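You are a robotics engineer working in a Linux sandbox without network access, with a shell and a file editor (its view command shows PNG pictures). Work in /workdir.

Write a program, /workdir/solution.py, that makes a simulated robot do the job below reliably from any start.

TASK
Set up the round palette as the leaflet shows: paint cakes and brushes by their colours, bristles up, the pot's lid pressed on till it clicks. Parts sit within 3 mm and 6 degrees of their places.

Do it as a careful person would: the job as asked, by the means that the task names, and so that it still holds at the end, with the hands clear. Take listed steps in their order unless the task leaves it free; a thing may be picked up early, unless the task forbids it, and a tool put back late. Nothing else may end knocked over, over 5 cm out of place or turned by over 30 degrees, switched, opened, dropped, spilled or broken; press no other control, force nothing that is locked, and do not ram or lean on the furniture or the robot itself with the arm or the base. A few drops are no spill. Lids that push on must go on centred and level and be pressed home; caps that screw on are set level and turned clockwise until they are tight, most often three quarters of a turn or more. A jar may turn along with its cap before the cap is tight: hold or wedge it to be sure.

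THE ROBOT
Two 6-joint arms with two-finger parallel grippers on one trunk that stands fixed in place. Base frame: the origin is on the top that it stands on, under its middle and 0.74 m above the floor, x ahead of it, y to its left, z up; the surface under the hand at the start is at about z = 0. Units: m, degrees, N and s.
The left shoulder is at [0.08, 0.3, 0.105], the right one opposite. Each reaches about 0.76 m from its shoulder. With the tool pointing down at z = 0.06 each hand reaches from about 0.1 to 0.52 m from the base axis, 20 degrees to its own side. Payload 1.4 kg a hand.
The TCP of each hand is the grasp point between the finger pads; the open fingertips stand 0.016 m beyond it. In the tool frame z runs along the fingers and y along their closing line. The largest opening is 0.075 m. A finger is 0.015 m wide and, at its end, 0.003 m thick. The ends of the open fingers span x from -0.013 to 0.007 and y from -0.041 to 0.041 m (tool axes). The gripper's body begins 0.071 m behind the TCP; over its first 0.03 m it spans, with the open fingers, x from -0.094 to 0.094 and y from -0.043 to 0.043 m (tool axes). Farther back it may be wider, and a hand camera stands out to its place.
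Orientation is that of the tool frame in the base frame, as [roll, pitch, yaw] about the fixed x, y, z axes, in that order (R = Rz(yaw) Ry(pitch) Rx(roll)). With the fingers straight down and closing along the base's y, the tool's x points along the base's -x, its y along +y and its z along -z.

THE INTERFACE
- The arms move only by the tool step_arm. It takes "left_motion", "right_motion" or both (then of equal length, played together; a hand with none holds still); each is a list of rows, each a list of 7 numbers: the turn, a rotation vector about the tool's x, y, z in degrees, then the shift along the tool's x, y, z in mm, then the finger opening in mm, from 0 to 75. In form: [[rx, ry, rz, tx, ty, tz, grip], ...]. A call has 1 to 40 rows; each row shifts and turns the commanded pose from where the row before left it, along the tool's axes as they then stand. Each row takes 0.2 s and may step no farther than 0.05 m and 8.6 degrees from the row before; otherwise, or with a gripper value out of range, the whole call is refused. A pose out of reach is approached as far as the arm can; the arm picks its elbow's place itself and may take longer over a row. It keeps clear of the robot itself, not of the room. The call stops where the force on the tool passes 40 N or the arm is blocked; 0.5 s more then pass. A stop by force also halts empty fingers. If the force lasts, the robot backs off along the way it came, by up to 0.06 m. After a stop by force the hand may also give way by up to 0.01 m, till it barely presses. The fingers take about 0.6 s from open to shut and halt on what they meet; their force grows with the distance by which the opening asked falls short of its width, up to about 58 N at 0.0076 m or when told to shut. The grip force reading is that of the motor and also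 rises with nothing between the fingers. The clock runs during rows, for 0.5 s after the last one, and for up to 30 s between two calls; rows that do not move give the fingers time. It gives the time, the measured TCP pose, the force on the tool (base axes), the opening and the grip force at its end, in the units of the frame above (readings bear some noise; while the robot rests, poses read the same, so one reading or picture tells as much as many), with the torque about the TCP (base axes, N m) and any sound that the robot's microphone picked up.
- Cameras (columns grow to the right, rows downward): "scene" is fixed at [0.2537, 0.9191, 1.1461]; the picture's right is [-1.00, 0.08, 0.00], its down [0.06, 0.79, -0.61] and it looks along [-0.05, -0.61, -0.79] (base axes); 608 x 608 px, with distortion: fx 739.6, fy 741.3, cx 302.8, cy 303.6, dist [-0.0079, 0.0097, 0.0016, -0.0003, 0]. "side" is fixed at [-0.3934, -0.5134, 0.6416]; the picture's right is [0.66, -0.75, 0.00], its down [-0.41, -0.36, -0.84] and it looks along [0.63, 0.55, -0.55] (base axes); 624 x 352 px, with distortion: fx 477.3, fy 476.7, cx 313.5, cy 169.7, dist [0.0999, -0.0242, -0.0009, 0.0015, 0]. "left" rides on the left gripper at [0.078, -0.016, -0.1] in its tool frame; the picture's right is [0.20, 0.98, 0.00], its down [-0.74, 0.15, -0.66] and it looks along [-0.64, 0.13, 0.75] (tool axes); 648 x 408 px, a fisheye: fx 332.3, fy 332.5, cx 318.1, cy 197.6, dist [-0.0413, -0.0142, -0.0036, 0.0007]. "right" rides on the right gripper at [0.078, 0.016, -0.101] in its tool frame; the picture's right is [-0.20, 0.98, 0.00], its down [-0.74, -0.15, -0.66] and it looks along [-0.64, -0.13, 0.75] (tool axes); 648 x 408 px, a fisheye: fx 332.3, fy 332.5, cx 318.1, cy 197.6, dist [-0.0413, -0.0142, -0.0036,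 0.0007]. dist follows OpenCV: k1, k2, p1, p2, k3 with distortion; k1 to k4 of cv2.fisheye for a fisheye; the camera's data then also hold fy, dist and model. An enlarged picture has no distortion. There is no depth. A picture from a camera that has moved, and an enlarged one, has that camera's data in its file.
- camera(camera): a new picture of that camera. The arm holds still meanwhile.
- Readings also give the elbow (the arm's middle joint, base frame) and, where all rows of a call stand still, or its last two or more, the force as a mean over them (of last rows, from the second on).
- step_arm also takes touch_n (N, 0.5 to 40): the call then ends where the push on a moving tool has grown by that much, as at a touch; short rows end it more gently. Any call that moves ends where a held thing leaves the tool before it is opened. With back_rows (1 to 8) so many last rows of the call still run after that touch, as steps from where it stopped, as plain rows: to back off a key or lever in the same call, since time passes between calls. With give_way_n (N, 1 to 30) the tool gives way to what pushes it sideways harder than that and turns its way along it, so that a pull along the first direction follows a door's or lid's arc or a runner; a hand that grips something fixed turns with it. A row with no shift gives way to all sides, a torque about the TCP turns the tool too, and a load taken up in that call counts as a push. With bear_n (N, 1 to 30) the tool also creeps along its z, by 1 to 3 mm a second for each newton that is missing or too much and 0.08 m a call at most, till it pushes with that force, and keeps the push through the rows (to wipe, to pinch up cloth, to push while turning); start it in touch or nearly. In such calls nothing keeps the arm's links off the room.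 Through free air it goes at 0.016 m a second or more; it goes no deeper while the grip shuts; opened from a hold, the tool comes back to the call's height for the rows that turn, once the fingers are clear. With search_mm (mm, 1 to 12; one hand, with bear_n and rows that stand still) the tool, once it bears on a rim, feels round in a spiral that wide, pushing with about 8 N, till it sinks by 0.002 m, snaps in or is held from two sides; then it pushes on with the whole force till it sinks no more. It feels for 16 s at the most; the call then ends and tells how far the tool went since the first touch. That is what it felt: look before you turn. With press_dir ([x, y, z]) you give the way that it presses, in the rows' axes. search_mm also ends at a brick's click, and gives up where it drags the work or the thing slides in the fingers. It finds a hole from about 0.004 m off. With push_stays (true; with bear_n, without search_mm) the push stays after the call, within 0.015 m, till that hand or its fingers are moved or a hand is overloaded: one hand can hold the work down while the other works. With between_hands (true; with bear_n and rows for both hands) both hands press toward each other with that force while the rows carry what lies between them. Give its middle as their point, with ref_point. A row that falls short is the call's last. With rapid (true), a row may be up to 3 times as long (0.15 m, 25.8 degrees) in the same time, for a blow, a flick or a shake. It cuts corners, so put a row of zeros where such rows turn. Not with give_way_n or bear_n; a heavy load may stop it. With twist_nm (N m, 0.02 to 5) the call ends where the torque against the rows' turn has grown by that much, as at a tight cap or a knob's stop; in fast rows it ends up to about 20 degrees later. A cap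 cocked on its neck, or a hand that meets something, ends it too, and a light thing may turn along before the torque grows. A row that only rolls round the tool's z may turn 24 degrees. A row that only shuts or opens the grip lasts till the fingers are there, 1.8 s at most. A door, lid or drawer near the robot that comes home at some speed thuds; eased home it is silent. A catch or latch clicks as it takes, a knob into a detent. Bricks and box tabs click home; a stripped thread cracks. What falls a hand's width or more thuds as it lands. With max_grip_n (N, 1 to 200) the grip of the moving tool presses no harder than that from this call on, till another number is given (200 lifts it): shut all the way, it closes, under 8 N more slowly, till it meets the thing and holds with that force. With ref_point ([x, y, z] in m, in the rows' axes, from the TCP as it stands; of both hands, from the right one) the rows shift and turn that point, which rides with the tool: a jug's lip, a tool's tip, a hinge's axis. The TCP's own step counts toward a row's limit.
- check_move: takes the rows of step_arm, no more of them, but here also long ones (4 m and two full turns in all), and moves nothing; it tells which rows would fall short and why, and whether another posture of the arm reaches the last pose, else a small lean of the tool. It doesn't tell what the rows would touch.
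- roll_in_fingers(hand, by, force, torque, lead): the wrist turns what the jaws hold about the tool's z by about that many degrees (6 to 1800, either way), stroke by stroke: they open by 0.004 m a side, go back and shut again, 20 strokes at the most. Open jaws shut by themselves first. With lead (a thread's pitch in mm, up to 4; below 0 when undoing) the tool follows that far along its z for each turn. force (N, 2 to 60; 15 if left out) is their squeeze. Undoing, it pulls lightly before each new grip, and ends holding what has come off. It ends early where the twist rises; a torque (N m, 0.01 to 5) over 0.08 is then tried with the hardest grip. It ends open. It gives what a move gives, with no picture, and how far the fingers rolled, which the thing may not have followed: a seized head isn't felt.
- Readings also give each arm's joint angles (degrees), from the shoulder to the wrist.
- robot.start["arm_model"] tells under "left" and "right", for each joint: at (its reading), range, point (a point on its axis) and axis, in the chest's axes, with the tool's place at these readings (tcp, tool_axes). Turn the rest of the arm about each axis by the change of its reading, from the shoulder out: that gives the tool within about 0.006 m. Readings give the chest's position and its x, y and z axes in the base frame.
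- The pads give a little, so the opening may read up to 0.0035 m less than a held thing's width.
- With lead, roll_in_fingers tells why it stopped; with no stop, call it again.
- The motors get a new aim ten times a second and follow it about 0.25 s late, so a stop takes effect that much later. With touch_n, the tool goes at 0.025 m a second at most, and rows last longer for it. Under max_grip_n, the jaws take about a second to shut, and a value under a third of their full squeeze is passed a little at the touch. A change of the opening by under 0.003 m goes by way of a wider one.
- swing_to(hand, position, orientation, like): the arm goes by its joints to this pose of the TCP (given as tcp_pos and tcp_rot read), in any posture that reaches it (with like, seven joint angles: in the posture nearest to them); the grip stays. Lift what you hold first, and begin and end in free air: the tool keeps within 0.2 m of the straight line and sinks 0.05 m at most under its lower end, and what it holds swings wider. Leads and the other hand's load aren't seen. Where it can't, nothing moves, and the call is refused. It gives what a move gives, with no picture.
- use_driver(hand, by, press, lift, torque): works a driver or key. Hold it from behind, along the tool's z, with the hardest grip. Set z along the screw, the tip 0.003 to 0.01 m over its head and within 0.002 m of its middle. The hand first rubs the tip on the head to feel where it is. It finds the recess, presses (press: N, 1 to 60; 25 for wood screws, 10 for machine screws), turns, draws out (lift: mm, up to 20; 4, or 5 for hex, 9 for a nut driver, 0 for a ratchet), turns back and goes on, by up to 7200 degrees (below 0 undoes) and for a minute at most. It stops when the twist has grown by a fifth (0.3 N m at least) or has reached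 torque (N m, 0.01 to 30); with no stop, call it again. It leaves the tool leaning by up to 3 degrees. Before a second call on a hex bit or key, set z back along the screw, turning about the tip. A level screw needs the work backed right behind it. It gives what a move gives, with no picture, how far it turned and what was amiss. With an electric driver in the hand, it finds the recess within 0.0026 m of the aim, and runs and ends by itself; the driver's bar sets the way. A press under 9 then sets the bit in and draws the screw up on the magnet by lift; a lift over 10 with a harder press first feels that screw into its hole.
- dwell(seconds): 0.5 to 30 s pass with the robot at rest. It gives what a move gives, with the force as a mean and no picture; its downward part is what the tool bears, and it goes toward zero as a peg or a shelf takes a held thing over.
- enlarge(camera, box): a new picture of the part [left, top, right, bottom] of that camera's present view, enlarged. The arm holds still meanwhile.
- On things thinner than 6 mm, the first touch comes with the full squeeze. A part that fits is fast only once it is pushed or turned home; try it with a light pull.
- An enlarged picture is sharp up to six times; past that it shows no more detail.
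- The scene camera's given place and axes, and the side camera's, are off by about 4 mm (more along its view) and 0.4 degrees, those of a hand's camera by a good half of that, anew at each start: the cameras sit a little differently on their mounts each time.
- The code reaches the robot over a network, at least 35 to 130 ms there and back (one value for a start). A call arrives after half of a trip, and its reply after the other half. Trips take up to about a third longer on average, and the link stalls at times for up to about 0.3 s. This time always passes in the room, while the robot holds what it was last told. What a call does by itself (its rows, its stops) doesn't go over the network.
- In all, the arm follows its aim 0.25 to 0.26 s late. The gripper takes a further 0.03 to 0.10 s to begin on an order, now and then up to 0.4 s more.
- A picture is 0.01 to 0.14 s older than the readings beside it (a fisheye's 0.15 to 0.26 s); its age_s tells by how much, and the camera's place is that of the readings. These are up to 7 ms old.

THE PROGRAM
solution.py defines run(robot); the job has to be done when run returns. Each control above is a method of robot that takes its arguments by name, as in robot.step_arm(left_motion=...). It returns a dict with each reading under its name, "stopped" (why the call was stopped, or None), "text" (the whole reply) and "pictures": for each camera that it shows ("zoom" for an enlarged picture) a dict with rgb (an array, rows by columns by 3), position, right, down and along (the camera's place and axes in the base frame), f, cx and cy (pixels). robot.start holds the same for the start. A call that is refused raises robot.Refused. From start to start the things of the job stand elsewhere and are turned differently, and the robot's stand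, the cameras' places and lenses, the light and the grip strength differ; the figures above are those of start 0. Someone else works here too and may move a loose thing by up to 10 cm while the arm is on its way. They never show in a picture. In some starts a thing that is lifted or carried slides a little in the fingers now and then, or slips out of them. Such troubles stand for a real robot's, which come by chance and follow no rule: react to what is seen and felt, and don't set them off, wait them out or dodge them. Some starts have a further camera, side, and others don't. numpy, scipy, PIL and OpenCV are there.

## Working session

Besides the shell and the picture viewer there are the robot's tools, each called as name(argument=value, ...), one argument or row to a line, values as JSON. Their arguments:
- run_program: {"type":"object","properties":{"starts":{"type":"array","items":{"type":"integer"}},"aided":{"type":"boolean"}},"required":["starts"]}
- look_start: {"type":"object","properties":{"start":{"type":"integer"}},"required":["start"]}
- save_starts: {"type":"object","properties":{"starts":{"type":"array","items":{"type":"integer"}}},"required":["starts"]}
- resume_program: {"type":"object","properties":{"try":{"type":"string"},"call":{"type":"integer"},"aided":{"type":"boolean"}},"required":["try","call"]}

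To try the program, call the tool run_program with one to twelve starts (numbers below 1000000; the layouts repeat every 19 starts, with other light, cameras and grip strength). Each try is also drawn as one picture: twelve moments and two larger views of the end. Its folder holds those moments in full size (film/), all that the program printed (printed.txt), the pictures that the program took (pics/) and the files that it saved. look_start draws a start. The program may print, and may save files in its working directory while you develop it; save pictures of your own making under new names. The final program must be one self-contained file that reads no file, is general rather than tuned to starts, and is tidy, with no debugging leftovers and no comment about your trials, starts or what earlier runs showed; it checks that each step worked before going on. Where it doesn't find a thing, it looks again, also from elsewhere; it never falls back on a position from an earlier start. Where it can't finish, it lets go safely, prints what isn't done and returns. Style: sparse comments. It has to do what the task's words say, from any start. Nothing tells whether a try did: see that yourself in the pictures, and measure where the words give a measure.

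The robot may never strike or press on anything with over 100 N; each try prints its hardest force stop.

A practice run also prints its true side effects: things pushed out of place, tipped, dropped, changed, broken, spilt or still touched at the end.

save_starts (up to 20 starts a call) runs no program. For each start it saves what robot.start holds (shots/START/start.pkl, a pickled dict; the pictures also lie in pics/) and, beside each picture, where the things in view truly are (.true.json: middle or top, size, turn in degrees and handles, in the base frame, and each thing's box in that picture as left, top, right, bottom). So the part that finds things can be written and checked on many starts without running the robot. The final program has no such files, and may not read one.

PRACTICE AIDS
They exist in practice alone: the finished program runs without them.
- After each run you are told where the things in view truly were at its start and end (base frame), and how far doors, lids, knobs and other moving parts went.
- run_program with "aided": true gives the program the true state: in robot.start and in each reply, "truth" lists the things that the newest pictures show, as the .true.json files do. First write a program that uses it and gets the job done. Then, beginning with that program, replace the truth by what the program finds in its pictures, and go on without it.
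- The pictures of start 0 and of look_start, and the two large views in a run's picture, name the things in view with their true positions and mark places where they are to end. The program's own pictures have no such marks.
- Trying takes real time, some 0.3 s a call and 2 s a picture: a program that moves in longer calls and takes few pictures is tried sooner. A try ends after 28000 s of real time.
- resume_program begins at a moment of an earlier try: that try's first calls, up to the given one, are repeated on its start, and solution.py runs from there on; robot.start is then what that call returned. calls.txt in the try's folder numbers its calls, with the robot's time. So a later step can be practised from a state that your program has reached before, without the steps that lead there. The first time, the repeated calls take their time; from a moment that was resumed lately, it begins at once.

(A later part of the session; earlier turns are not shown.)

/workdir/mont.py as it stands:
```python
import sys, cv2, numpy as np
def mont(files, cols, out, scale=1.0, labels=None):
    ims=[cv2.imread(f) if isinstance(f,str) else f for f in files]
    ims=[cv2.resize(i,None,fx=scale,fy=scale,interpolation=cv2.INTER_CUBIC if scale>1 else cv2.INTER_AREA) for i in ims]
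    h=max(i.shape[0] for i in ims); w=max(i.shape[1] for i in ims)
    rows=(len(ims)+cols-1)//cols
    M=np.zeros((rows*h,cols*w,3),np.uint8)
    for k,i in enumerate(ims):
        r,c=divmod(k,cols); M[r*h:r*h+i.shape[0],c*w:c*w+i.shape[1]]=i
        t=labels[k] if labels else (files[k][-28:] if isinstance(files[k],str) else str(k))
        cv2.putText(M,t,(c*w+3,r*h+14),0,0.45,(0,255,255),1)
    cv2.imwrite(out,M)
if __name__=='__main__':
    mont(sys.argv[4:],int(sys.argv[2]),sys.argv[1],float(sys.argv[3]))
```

View /workdir/v/a.png

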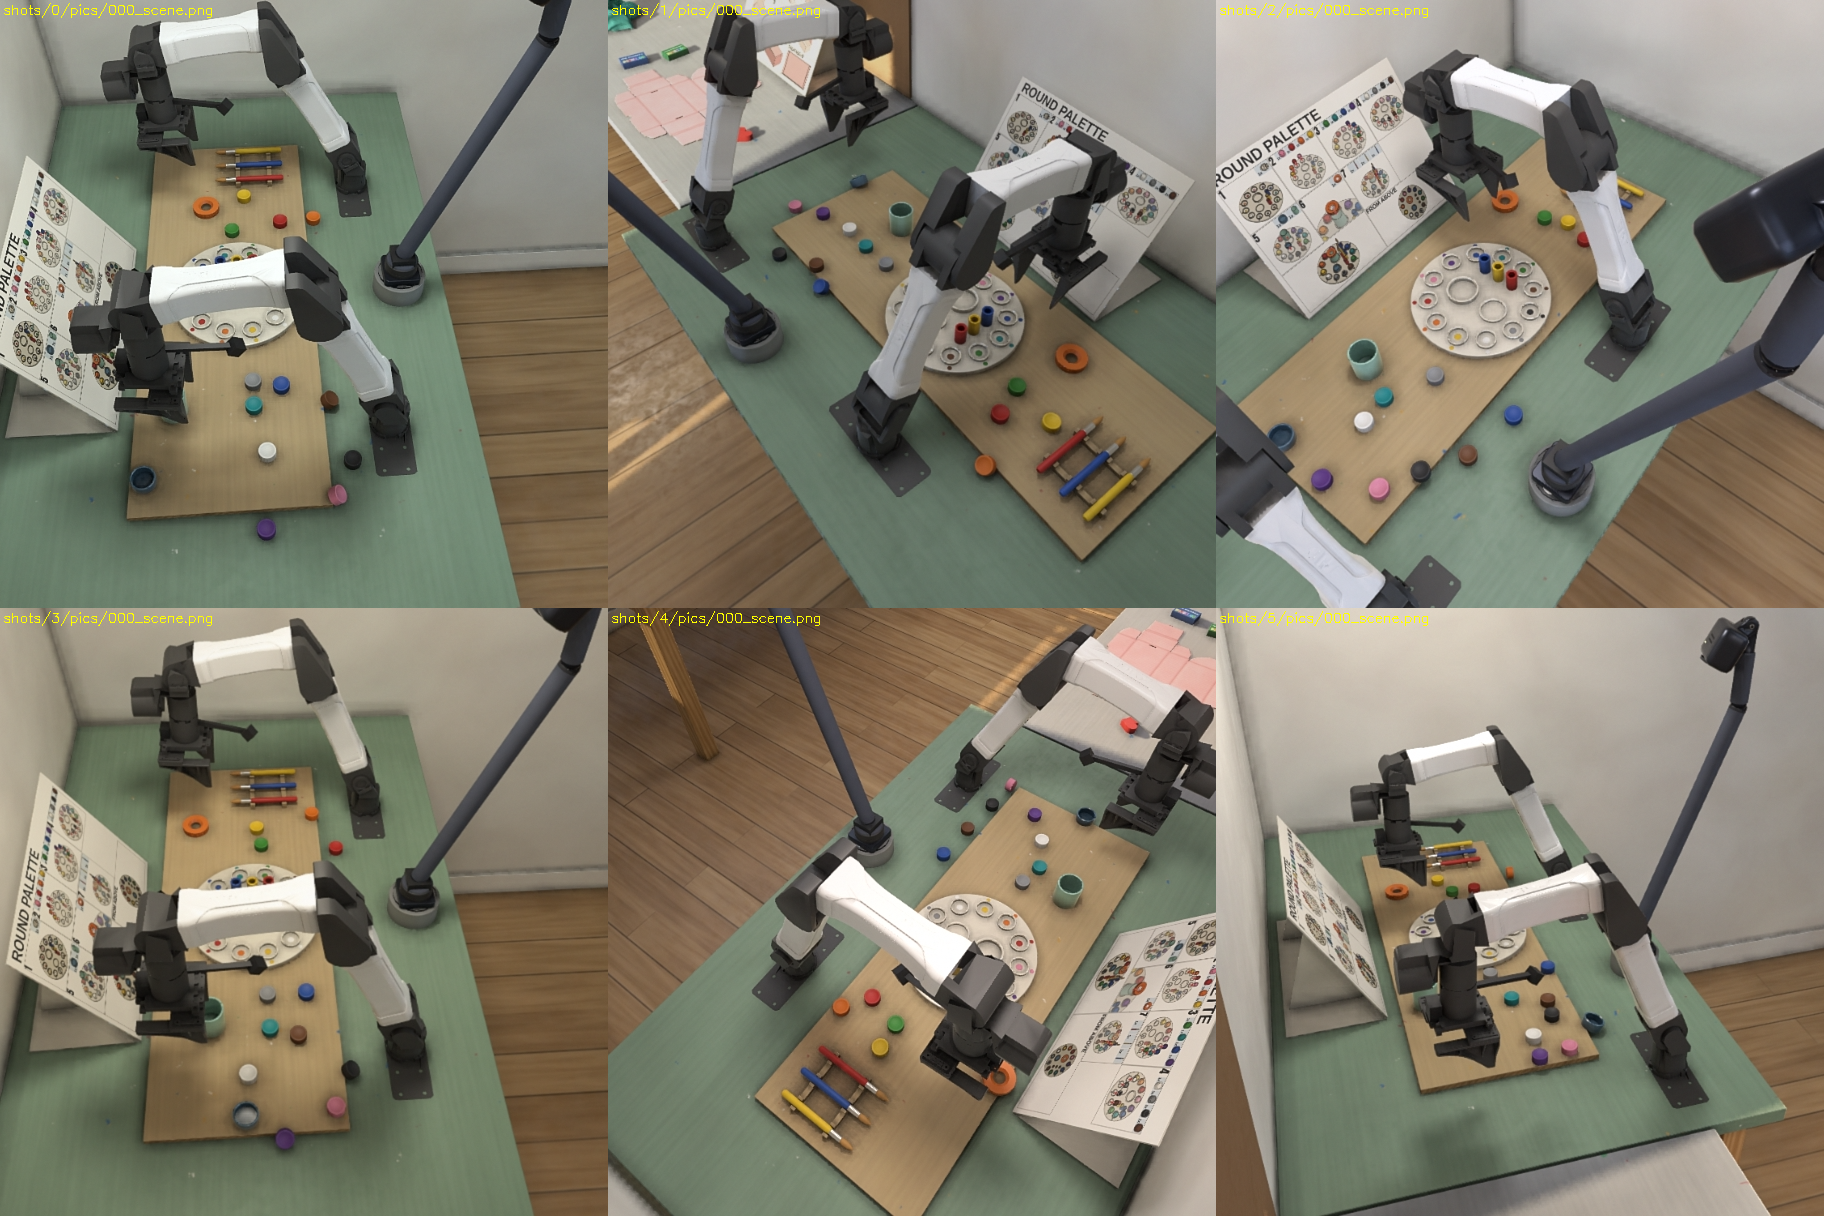

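View /workdir/v/b.png

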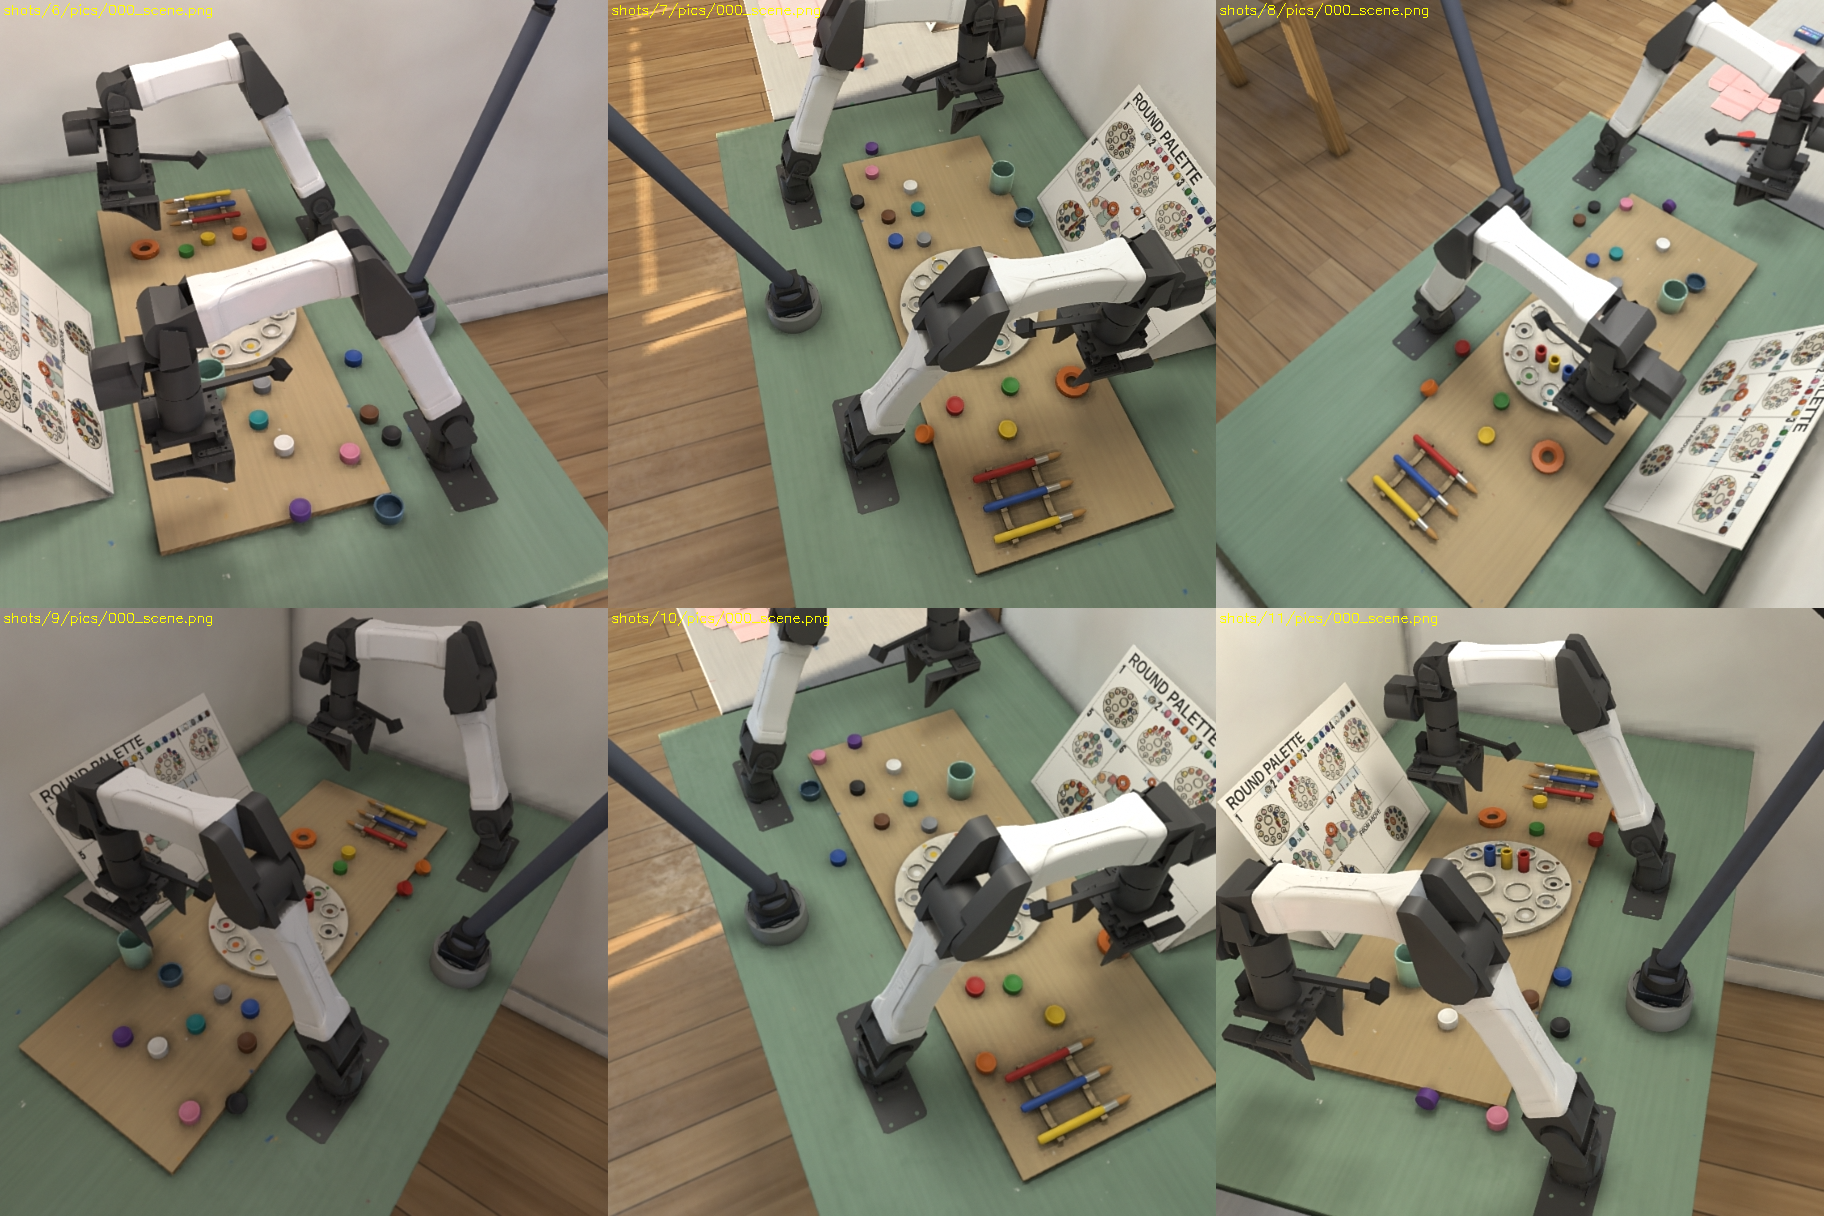

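View /workdir/v/c.png

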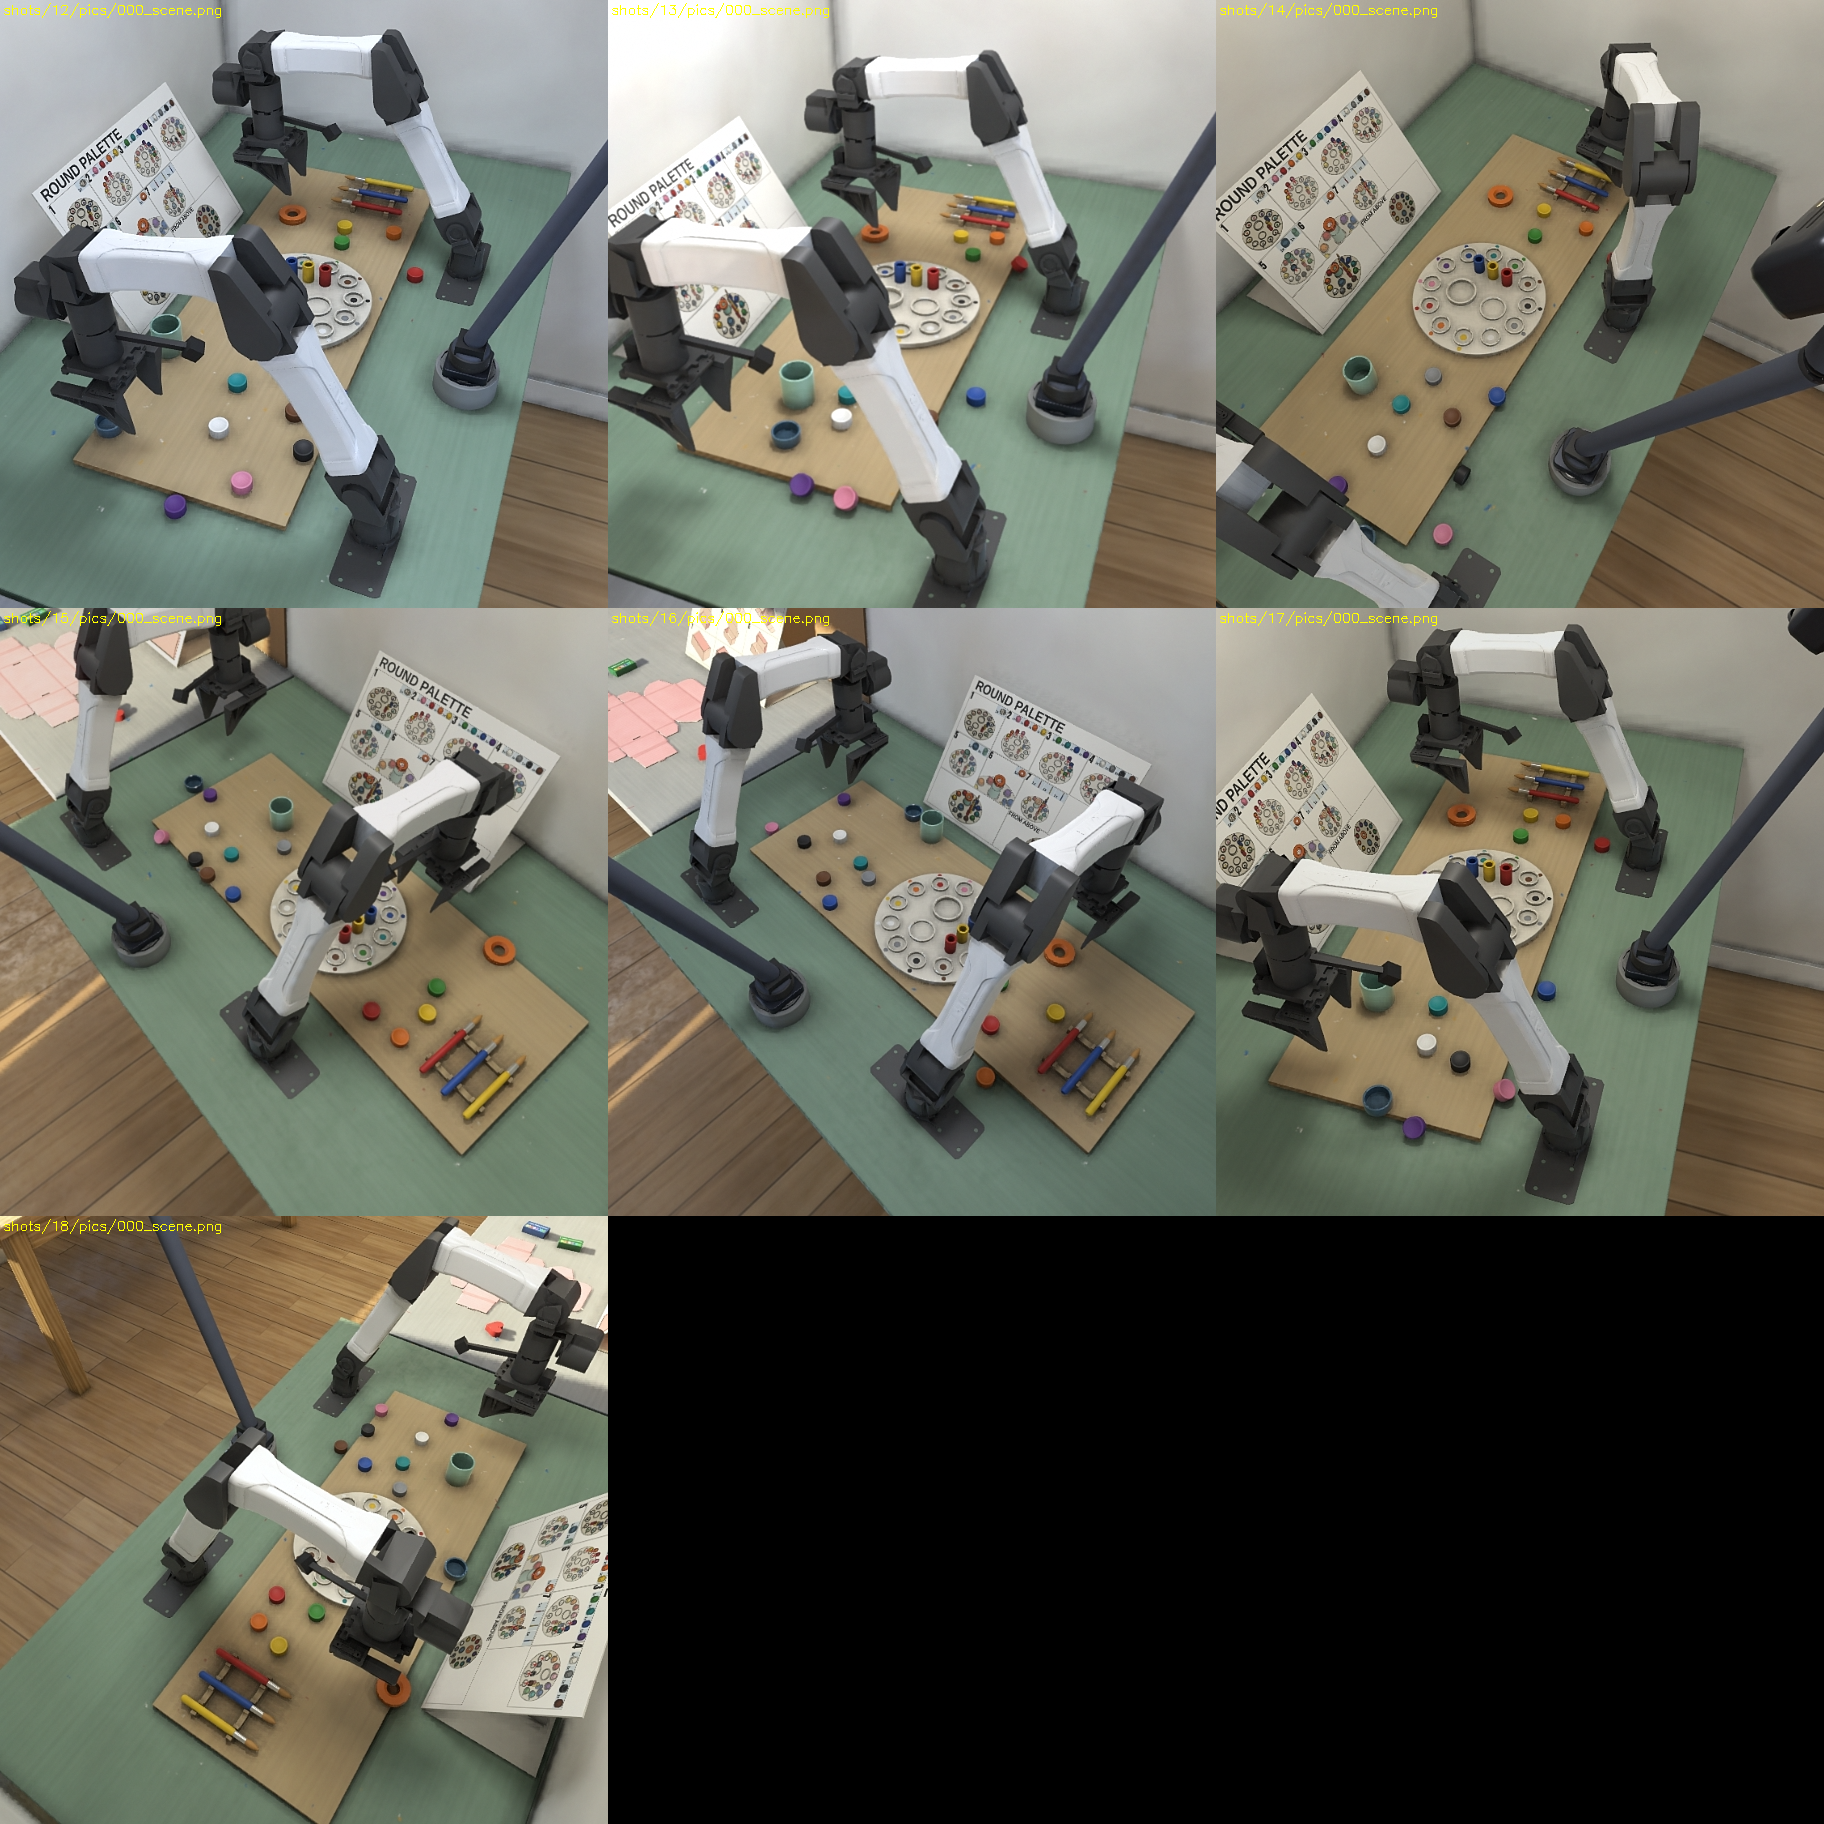

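```bash
cd /workdir; cat > solution.py <<'E'
import numpy as np, pickle
def run(robot):
    print([a for a in dir(robot) if not a.startswith('_')])
    s=robot.start
    print(s.get('truth'))
    for box in ([0,60,250,330],[0,130,100,250],[60,110,160,210],[130,60,230,160],[40,210,160,310],[90,160,190,260],[150,150,240,240],[185,225,345,370],[230,235,310,315],[255,170,325,230],[125,330,185,390],[35,405,95,465],[80,455,190,515]):
        r=robot.enlarge(camera='scene',box=box)
        p=r['pictures']['zoom']
        print(box,{k:(v.shape if k=='rgb' else v) for k,v in p.items()}, r['t'] if 't' in r else None)
    print(r['text'])
    r=robot.enlarge(camera='left',box=[200,50,450,250])
    p=r['pictures']['zoom']
    print({k:(v.shape if k=='rgb' else v) for k,v in p.items()})
    print(r.keys())
    r=robot.camera(camera='left')
    print(r.keys(), r['text'])
    r=robot.step_arm(left_motion=[[0,0,0,0,0,-10,75]]*3)
    print(r.keys(), r['text'], r.get('pictures',{}).keys())
    r=robot.check_move(left_motion=[[0,0,0,-400,0,0,75]])
    print(r)
E
```

```text
(no output)
```

run_program(
  starts=[2],
  aided=true,
)

```text
start 2: the program ran to its end; ended at 4 s after 17 calls; force stops 0; side effects: none; picture: runs/002_start2/film.png
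truly, at the start (base frame, m): paint cake middle [0.295, -0.443, 0.02], turned -90.0 degrees; paint cake middle [0.161, -0.445, 0.014], turned 75.0 degrees; paint cake middle [0.243, -0.426, 0.02], turned -105.0 degrees; paint cake middle [0.209, 0.179, 0.02], turned 88.0 degrees; paint cake middle [0.289, 0.222, 0.02], turned -149.0 degrees; paint cake middle [0.126, -0.044, 0.008], turned -154.0 degrees; paint cake middle [0.313, 0.065, 0.02], turned 170.0 degrees; paint cake middle [0.341, -0.425, 0.02], turned -177.0 degrees; paint cake middle [0.141, 0.054, 0.008], turned -59.0 degrees; paint cake middle [0.178, 0.121, 0.02], turned -178.0 degrees; paint cake middle [0.272, -0.016, 0.02], turned -96.0 degrees; paint cake middle [0.307, 0.116, 0.02], turned -73.0 degrees; round brush middle [0.287, -0.552, 0.028], turned -90.0 degrees; round brush middle [0.287, -0.598, 0.028], turned -90.0 degrees; round brush middle [0.287, -0.506, 0.028], turned -90.0 degrees; rinsing pot middle [0.377, 0.039, 0.04], turned 29.0 degrees
truly, at the end (base frame, m): paint cake middle [0.295, -0.443, 0.02], turned -90.0 degrees; paint cake middle [0.161, -0.445, 0.014], turned 75.0 degrees; paint cake middle [0.243, -0.426, 0.02], turned -105.0 degrees; paint cake middle [0.209, 0.179, 0.02], turned 88.0 degrees; paint cake middle [0.289, 0.222, 0.02], turned -149.0 degrees; paint cake middle [0.126, -0.044, 0.008], turned -154.0 degrees; paint cake middle [0.313, 0.065, 0.02], turned 170.0 degrees; paint cake middle [0.341, -0.425, 0.02], turned -177.0 degrees; paint cake middle [0.141, 0.054, 0.008], turned -59.0 degrees; paint cake middle [0.178, 0.121, 0.02], turned -178.0 degrees; paint cake middle [0.272, -0.016, 0.02], turned -96.0 degrees; paint cake middle [0.307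, 0.116, 0.02], turned -73.0 degrees; round brush middle [0.287, -0.552, 0.028], turned -90.0 degrees; round brush middle [0.287, -0.598, 0.028], turned -90.0 degrees; round brush middle [0.287, -0.506, 0.028], turned -90.0 degrees; rinsing pot middle [0.377, 0.039, 0.04], turned 29.0 degrees
reaches the last pose from here)', 'left hand would fall short': 'row 1 (row 1: joint 4 at its end (1 is at the shoulder); short by 0.38 m and 0.0 degrees; no clear posture reaches the last pose from here)', 'truth': [{'name': 'paint cake', 'centre': [0.295, -0.443, 0.02], 'size': [0.03, 0.03, 0.016], 'yaw': -90.0, 'tilt': 0, 'foot_top_z': [0.012, 0.028]}, {'name': 'paint cake', 'centre': [0.161, -0.445, 0.014], 'size': [0.03, 0.03, 0.016], 'yaw': 75.0, 'tilt': 33, 'foot_top_z': [-0.003, 0.031]}, {'name': 'paint cake', 'centre': [0.243, -0.426, 0.02], 'size': [0.03, 0.03, 0.016], 'yaw': -105.0, 'tilt': 0, 'foot_top_z': [0.012, 0.028]}, {'name': 'paint cake', 'centre': [0.209, 0.179, 0.02], 'size': [0.03, 0.03, 0.016], 'yaw': 88.0, 'tilt': 0, 'foot_top_z': [0.012, 0.028]}, {'name': 'paint cake', 'centre': [0.289, 0.222, 0.02], 'size': [0.03, 0.03, 0.016], 'yaw': -149.0, 'tilt': 0, 'foot_top_z': [0.012, 0.028]}, {'name': 'paint cake', 'centre': [0.126, -0.044, 0.008], 'size': [0.03, 0.03, 0.016], 'yaw': -154.0, 'tilt': 0, 'foot_top_z': [0.0, 0.016]}, {'name': 'paint cake', 'centre': [0.313, 0.065, 0.02], 'size': [0.03, 0.03, 0.016], 'yaw': 170.0, 'tilt': 0, 'foot_top_z': [0.012, 0.028]}, {'name': 'paint cake', 'centre': [0.341, -0.425, 0.02], 'size': [0.03, 0.03, 0.016], 'yaw': -177.0, 'tilt': 0, 'foot_top_z': [0.012, 0.028]}, {'name': 'paint cake', 'centre': [0.141, 0.054, 0.008], 'size': [0.03, 0.03, 0.016], 'yaw': -59.0, 'tilt': 0, 'foot_top_z': [0.0, 0.016]}, {'name': 'paint cake',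 'centre': [0.178, 0.121, 0.02], 'size': [0.03, 0.03, 0.016], 'yaw': -178.0, 'tilt': 0, 'foot_top_z': [0.012, 0.028]}, {'name': 'paint cake', 'centre': [0.272, -0.016, 0.02], 'size': [0.03, 0.03, 0.016], 'yaw': -96.0, 'tilt': 0, 'foot_top_z': [0.012, 0.028]}, {'name': 'paint cake', 'centre': [0.307, 0.116, 0.02], 'size': [0.03, 0.03, 0.016], 'yaw': -73.0, 'tilt': 0, 'foot_top_z': [0.012, 0.028]}, {'name': 'round brush', 'centre': [0.287, -0.552, 0.028], 'size': [0.012, 0.012, 0.15], 'yaw': -90.0, 'tilt': 90, 'foot_top_z': [0.022, 0.034]}, {'name': 'round brush', 'centre': [0.287, -0.598, 0.028], 'size': [0.012, 0.012, 0.15], 'yaw': -90.0, 'tilt': 90, 'foot_top_z': [0.022, 0.034]}, {'name': 'round brush', 'centre': [0.287, -0.506, 0.028], 'size': [0.012, 0.012, 0.15], 'yaw': -90.0, 'tilt': 90, 'foot_top_z': [0.022, 0.034]}, {'name': 'rinsing pot', 'centre': [0.377, 0.039, 0.04], 'size': [0.05, 0.05, 0.056], 'yaw': 29.0, 'tilt': 0, 'foot_top_z': [0.012, 0.068]}], 'pictures': {}}
```

```bash
cd /workdir; ls runs/002_start2 runs/002_start2/*; cut -c1-900 runs/002_start2/printed.txt; cat runs/002_start2/calls.txt
```

```text
runs/002_start2/calls.txt
runs/002_start2/film.png
runs/002_start2/printed.txt
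runs/002_start2/solution.py

runs/002_start2:
calls.txt
film
film.png
pics
printed.txt
solution.py

runs/002_start2/film:
00_0s.png
01_0s.png
02_0s.png
03_0s.png
04_0s.png
05_0s.png
06_4s.png
07_4s.png
08_4s.png
09_4s.png
10_4s.png
11_4s.png

runs/002_start2/pics:
000_left.json
000_left.png
000_right.json
000_right.png
000_scene.json
000_scene.png
000_side.json
000_side.png
001_zoom.json
001_zoom.png
002_zoom.json
002_zoom.png
003_zoom.json
003_zoom.png
004_zoom.json
004_zoom.png
005_zoom.json
005_zoom.png
006_zoom.json
006_zoom.png
007_zoom.json
007_zoom.png
008_zoom.json
008_zoom.png
009_zoom.json
009_zoom.png
010_zoom.json
010_zoom.png
011_zoom.json
011_zoom.png
012_zoom.json
012_zoom.png
013_zoom.json
013_zoom.png
014_zoom.json
014_zoom.png
015_left.json
015_left.png
['Refused', 'start']
[{'name': 'paint cake', 'centre': [0.295, -0.443, 0.02], 'size': [0.03, 0.03, 0.016], 'yaw': -90.0, 'tilt': 0, 'foot_top_z': [0.012, 0.028]}, {'name': 'paint cake', 'centre': [0.161, -0.445, 0.014], 'size': [0.03, 0.03, 0.016], 'yaw': 75.0, 'tilt': 33, 'foot_top_z': [-0.003, 0.031]}, {'name': 'paint cake', 'centre': [0.243, -0.426, 0.02], 'size': [0.03, 0.03, 0.016], 'yaw': -105.0, 'tilt': 0, 'foot_top_z': [0.012, 0.028]}, {'name': 'paint cake', 'centre': [0.209, 0.179, 0.02], 'size': [0.03, 0.03, 0.016], 'yaw': 88.0, 'tilt': 0, 'foot_top_z': [0.012, 0.028]}, {'name': 'paint cake', 'centre': [0.289, 0.222, 0.02], 'size': [0.03, 0.03, 0.016], 'yaw': -149.0, 'tilt': 0, 'foot_top_z': [0.012, 0.028]}, {'name': 'paint cake', 'centre': [0.126, -0.044, 0.008], 'size': [0.03, 0.03, 0.016], 'yaw': -154.0, 'tilt': 0, 'foot_top_z': [0.0, 0.016]}, {'name': 'paint cake', 'centre': [0.313, 0.065, 0.02
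[0, 60, 250, 330] {'position': array([-0.1503,  0.2966,  0.9294]), 'right': array([-0.7964, -0.6048,  0.    ]), 'down': array([-0.4929,  0.649 , -0.5795]), 'along': array([ 0.3505, -0.4615, -0.815 ]), 'f': 1373.3, 'cx': 691.4, 'cy': 548.8, 'age_s': 0.089, 'rgb': (608, 608, 3)} None
[0, 130, 100, 250] {'position': array([-0.1503,  0.2966,  0.9294]), 'right': array([-0.7964, -0.6048,  0.    ]), 'down': array([-0.4929,  0.649 , -0.5795]), 'along': array([ 0.3505, -0.4615, -0.815 ]), 'f': 3087.6, 'cx': 1554.7, 'cy': 879.2, 'age_s': 0.092, 'rgb': (608, 608, 3)} None
[60, 110, 160, 210] {'position': array([-0.1503,  0.2966,  0.9294]), 'right': array([-0.7964, -0.6048,  0.    ]), 'down': array([-0.4929,  0.649 , -0.5795]), 'along': array([ 0.3505, -0.4615, -0.815 ]), 'f': 3700.2, 'cx': 1473.8, 'cy': 1174.5, 'age_s': 0.096, 'rgb': (608, 608, 3)} None
[130, 60, 230, 160] {'position': array([-0.1503,  0.2966,  0.9294]), 'right': array([-0.7964, -0.6048,  0.    ]), 'down': array([-0.4929,  0.649 , -0.5795]), 'along': array([ 0.3505, -0.4615, -0.815 ]), 'f': 3700.2, 'cx': 1049.2, 'cy': 1477.3, 'age_s': 0.08, 'rgb': (608, 608, 3)} None
[40, 210, 160, 310] {'position': array([-0.1503,  0.2966,  0.9294]), 'right': array([-0.7964, -0.6048,  0.    ]), 'down': array([-0.4929,  0.649 , -0.5795]), 'along': array([ 0.3505, -0.4615, -0.815 ]), 'f': 3085.5, 'cx': 1329.6, 'cy': 524.7, 'age_s': 0.074, 'rgb': (608, 608, 3)} None
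[90, 160, 190, 260] {'position': array([-0.1503,  0.2966,  0.9294]), 'right': array([-0.7964, -0.6048,  0.    ]), 'down': array([-0.4929,  0.649 , -0.5795]), 'along': array([ 0.3505, -0.4615, -0.815 ]), 'f': 3703.1, 'cx': 1292.0, 'cy': 871.4, 'age_s': 0.091, 'rgb': (608, 608, 3)} None
[150, 150, 240, 240] {'position': array([-0.1503,  0.2966,  0.9294]), 'right': array([-0.7964, -0.6048,  0.    ]), 'down': array([-0.4929,  0.649 , -0.5795]), 'along': array([ 0.3505, -0.4615, -0.815 ]), 'f': 4115.0, 'cx': 1031.0, 'cy': 1035.4, 'age_s': 0.065, 'rgb': (608, 608, 3)} None
[185, 225, 345, 370] {'position': array([-0.1503,  0.2966,  0.9294]), 'right': array([-0.7964, -0.6048,  0.    ]), 'down': array([-0.4929,  0.649 , -0.5795]), 'along': array([ 0.3505, -0.4615, -0.815 ]), 'f': 2319.6, 'cx': 447.4, 'cy': 327.3, 'age_s': 0.079, 'rgb': (608, 608, 3)} None
[230, 235, 310, 315] {'position': array([-0.1503,  0.2966,  0.9294]), 'right': array([-0.7964, -0.6048,  0.    ]), 'down': array([-0.4929,  0.649 , -0.5795]), 'along': array([ 0.3505, -0.4615, -0.815 ]), 'f': 4639.2, 'cx': 553.2, 'cy': 520.6, 'age_s': 0.082, 'rgb': (608, 608, 3)} None
[255, 170, 325, 230] {'position': array([-0.1503,  0.2966,  0.9294]), 'right': array([-0.7964, -0.6048,  0.    ]), 'down': array([-0.4929,  0.649 , -0.5795]), 'along': array([ 0.3505, -0.4615, -0.815 ]), 'f': 5298.2, 'cx': 414.9, 'cy': 1201.5, 'age_s': 0.096, 'rgb': (608, 608, 3)} None
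[125, 330, 185, 390] {'position': array([-0.1503,  0.2966,  0.9294]), 'right': array([-0.7964, -0.6048,  0.    ]), 'down': array([-0.4929,  0.649 , -0.5795]), 'along': array([ 0.3505, -0.4615, -0.815 ]), 'f': 6183.6, 'cx': 1800.1, 'cy': -265.1, 'age_s': 0.09, 'rgb': (608, 608, 3)} None
[35, 405, 95, 465] {'position': array([-0.1503,  0.2966,  0.9294]), 'right': array([-0.7964, -0.6048,  0.    ]), 'down': array([-0.4929,  0.649 , -0.5795]), 'along': array([ 0.3505, -0.4615, -0.815 ]), 'f': 6175.3, 'cx': 2708.5, 'cy': -1020.1, 'age_s': 0.074, 'rgb': (608, 608, 3)} None
[80, 455, 190, 515] {'position': array([-0.1503,  0.2966,  0.9294]), 'right': array([-0.7964, -0.6048,  0.    ]), 'down': array([-0.4929,  0.649 , -0.5795]), 'along': array([ 0.3505, -0.4615, -0.815 ]), 'f': 3373.7, 'cx': 1230.6, 'cy': -694.8, 'age_s': 0.091, 'rgb': (608, 608, 3)} None
5.52 times; it has an f, cx and cy of its own
{'position': array([0.321 , 0.2811, 0.2154]), 'right': array([-0.204 ,  0.9789, -0.0063]), 'down': array([0.7329, 0.157 , 0.6621]), 'along': array([ 0.6492,  0.1304, -0.7494]), 'f': 745.3, 'cx': 303.5, 'cy': 453.2, 'age_s': 0.22, 'rgb': (648, 648, 3)}
dict_keys(['stopped', 'text', '2.24 times; it has an f, cx and cy of its own', 'truth', 'pictures'])
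dict_keys(['stopped', 'text', 'taken', 'truth', 'pictures']) taken
dict_keys(['stopped', 'text', 't', 'left_tcp_pos', 'left_tcp_rot', 'left_wrist_force', 'left_ft_torque', 'left_gripper_width', 'left_finger_force', 'left_joint angles', 'left_elbow', 'right_tcp_pos', 'right_tcp_rot', 'right_wrist_force', 'right_ft_torque', 'right_gripper_width', 'right_finger_force', 'right_joint angles', 'right_elbow', "left joints allow a turn about the tool's z of", 'chest position', 'chest axes', 'truth', 'pictures']) t: 3.6
left_tcp_pos: [0.3993, 0.2976, 0.1453]
left_tcp_rot: [-179.8, 0.6, -179.9]
left_wrist_force: [-2.2, -0.1, -0.7]
left_ft_torque: [-0.01, 0.03, -0.01]
left_gripper_width: 0.0752
left_finger_force: 0.1
left_joint angles: [0.2, 25.1, 0.0, 69.1, 85.1, 89.8, 0.3]
left_elbow: [0.1902, 0.2999, 0.3436]
right_tcp_pos: [0.3987, -0.298, 0.1306]
right_tcp_rot: [179.8, 0.2, 179.9]
right_wrist_force: [0.3, 0.9, -0.5]
right_ft_torque: [-0.01, -0.01, -0.01]
right_gripper_width: 0.0754
right_finger_force: 0.0
right_joint angles: [0.2, 24.9, 0.0, 72.8, 82.1, 89.8, 0.3]
right_elbow: [0.1916, -0.3032, 0.3457]
left joints allow a turn about the tool's z of: [120.0, -120.0]
chest position: [0.0, 0.0001, 0.105]
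chest axes: [[1.0, 0.0, 0.0], [0.0, 1.0, 0.0], [0.0, 0.0, 1.0]] dict_keys([])
{'stopped': None, 'text': 'left hand would fall short: row 1 (row 1: joint 4 at its end (1 is at the shoulder); short by 0.38 m and 0.0 degrees; no clear posture reaches the last pose from here)', 'left hand would fall short': 'row 1 (row 1: joint 4 at its end (1 is at the shoulder); short by 0.38 m and 0.0 degrees; no clear posture reaches the last pose from here)', 'truth': [{'name': 'paint cake', 'centre': [0.295, -0.443, 0.02], 'size': [0.03, 0.03, 0.016], 'yaw': -90.0, 'tilt': 0, 'foot_top_z': [0.012, 0.028]}, {'name': 'paint cake', 'centre': [0.161, -0.445, 0.014], 'size': [0.03, 0.03, 0.016], 'yaw': 75.0, 'tilt': 33, 'foot_top_z': [-0.003, 0.031]}, {'name': 'paint cake', 'centre': [0.243, -0.426, 0.02], 'size': [0.03, 0.03, 0.016], 'yaw': -105.0, 'tilt': 0, 'foot_top_z': [0.012, 0.028]}, {'name': 'paint cake', 'centre': [0.209, 0.179, 0.02], 'size': [0.03, 0.03, 0.016], 'yaw': 88.
1 0.1 s enlarge
2 0.3 s enlarge
3 0.5 s enlarge
4 0.6 s enlarge
5 0.8 s enlarge
6 0.9 s enlarge
7 1.1 s enlarge
8 1.2 s enlarge
9 1.4 s enlarge
10 1.6 s enlarge
11 1.8 s enlarge
12 1.9 s enlarge
13 2.0 s enlarge
14 2.2 s enlarge
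15 2.4 s camera
16 3.6 s step_arm
17 3.8 s check_move
```

```bash
cd /workdir; P=runs/002_start2/pics; python3 mont.py v/a.png 3 1 $P/00{2,3,4,5,6,7}_zoom.png; python3 mont.py v/b.png 3 1 $P/0{08,09,10,11,12,13}_zoom.png
```

```text
(no output)
```

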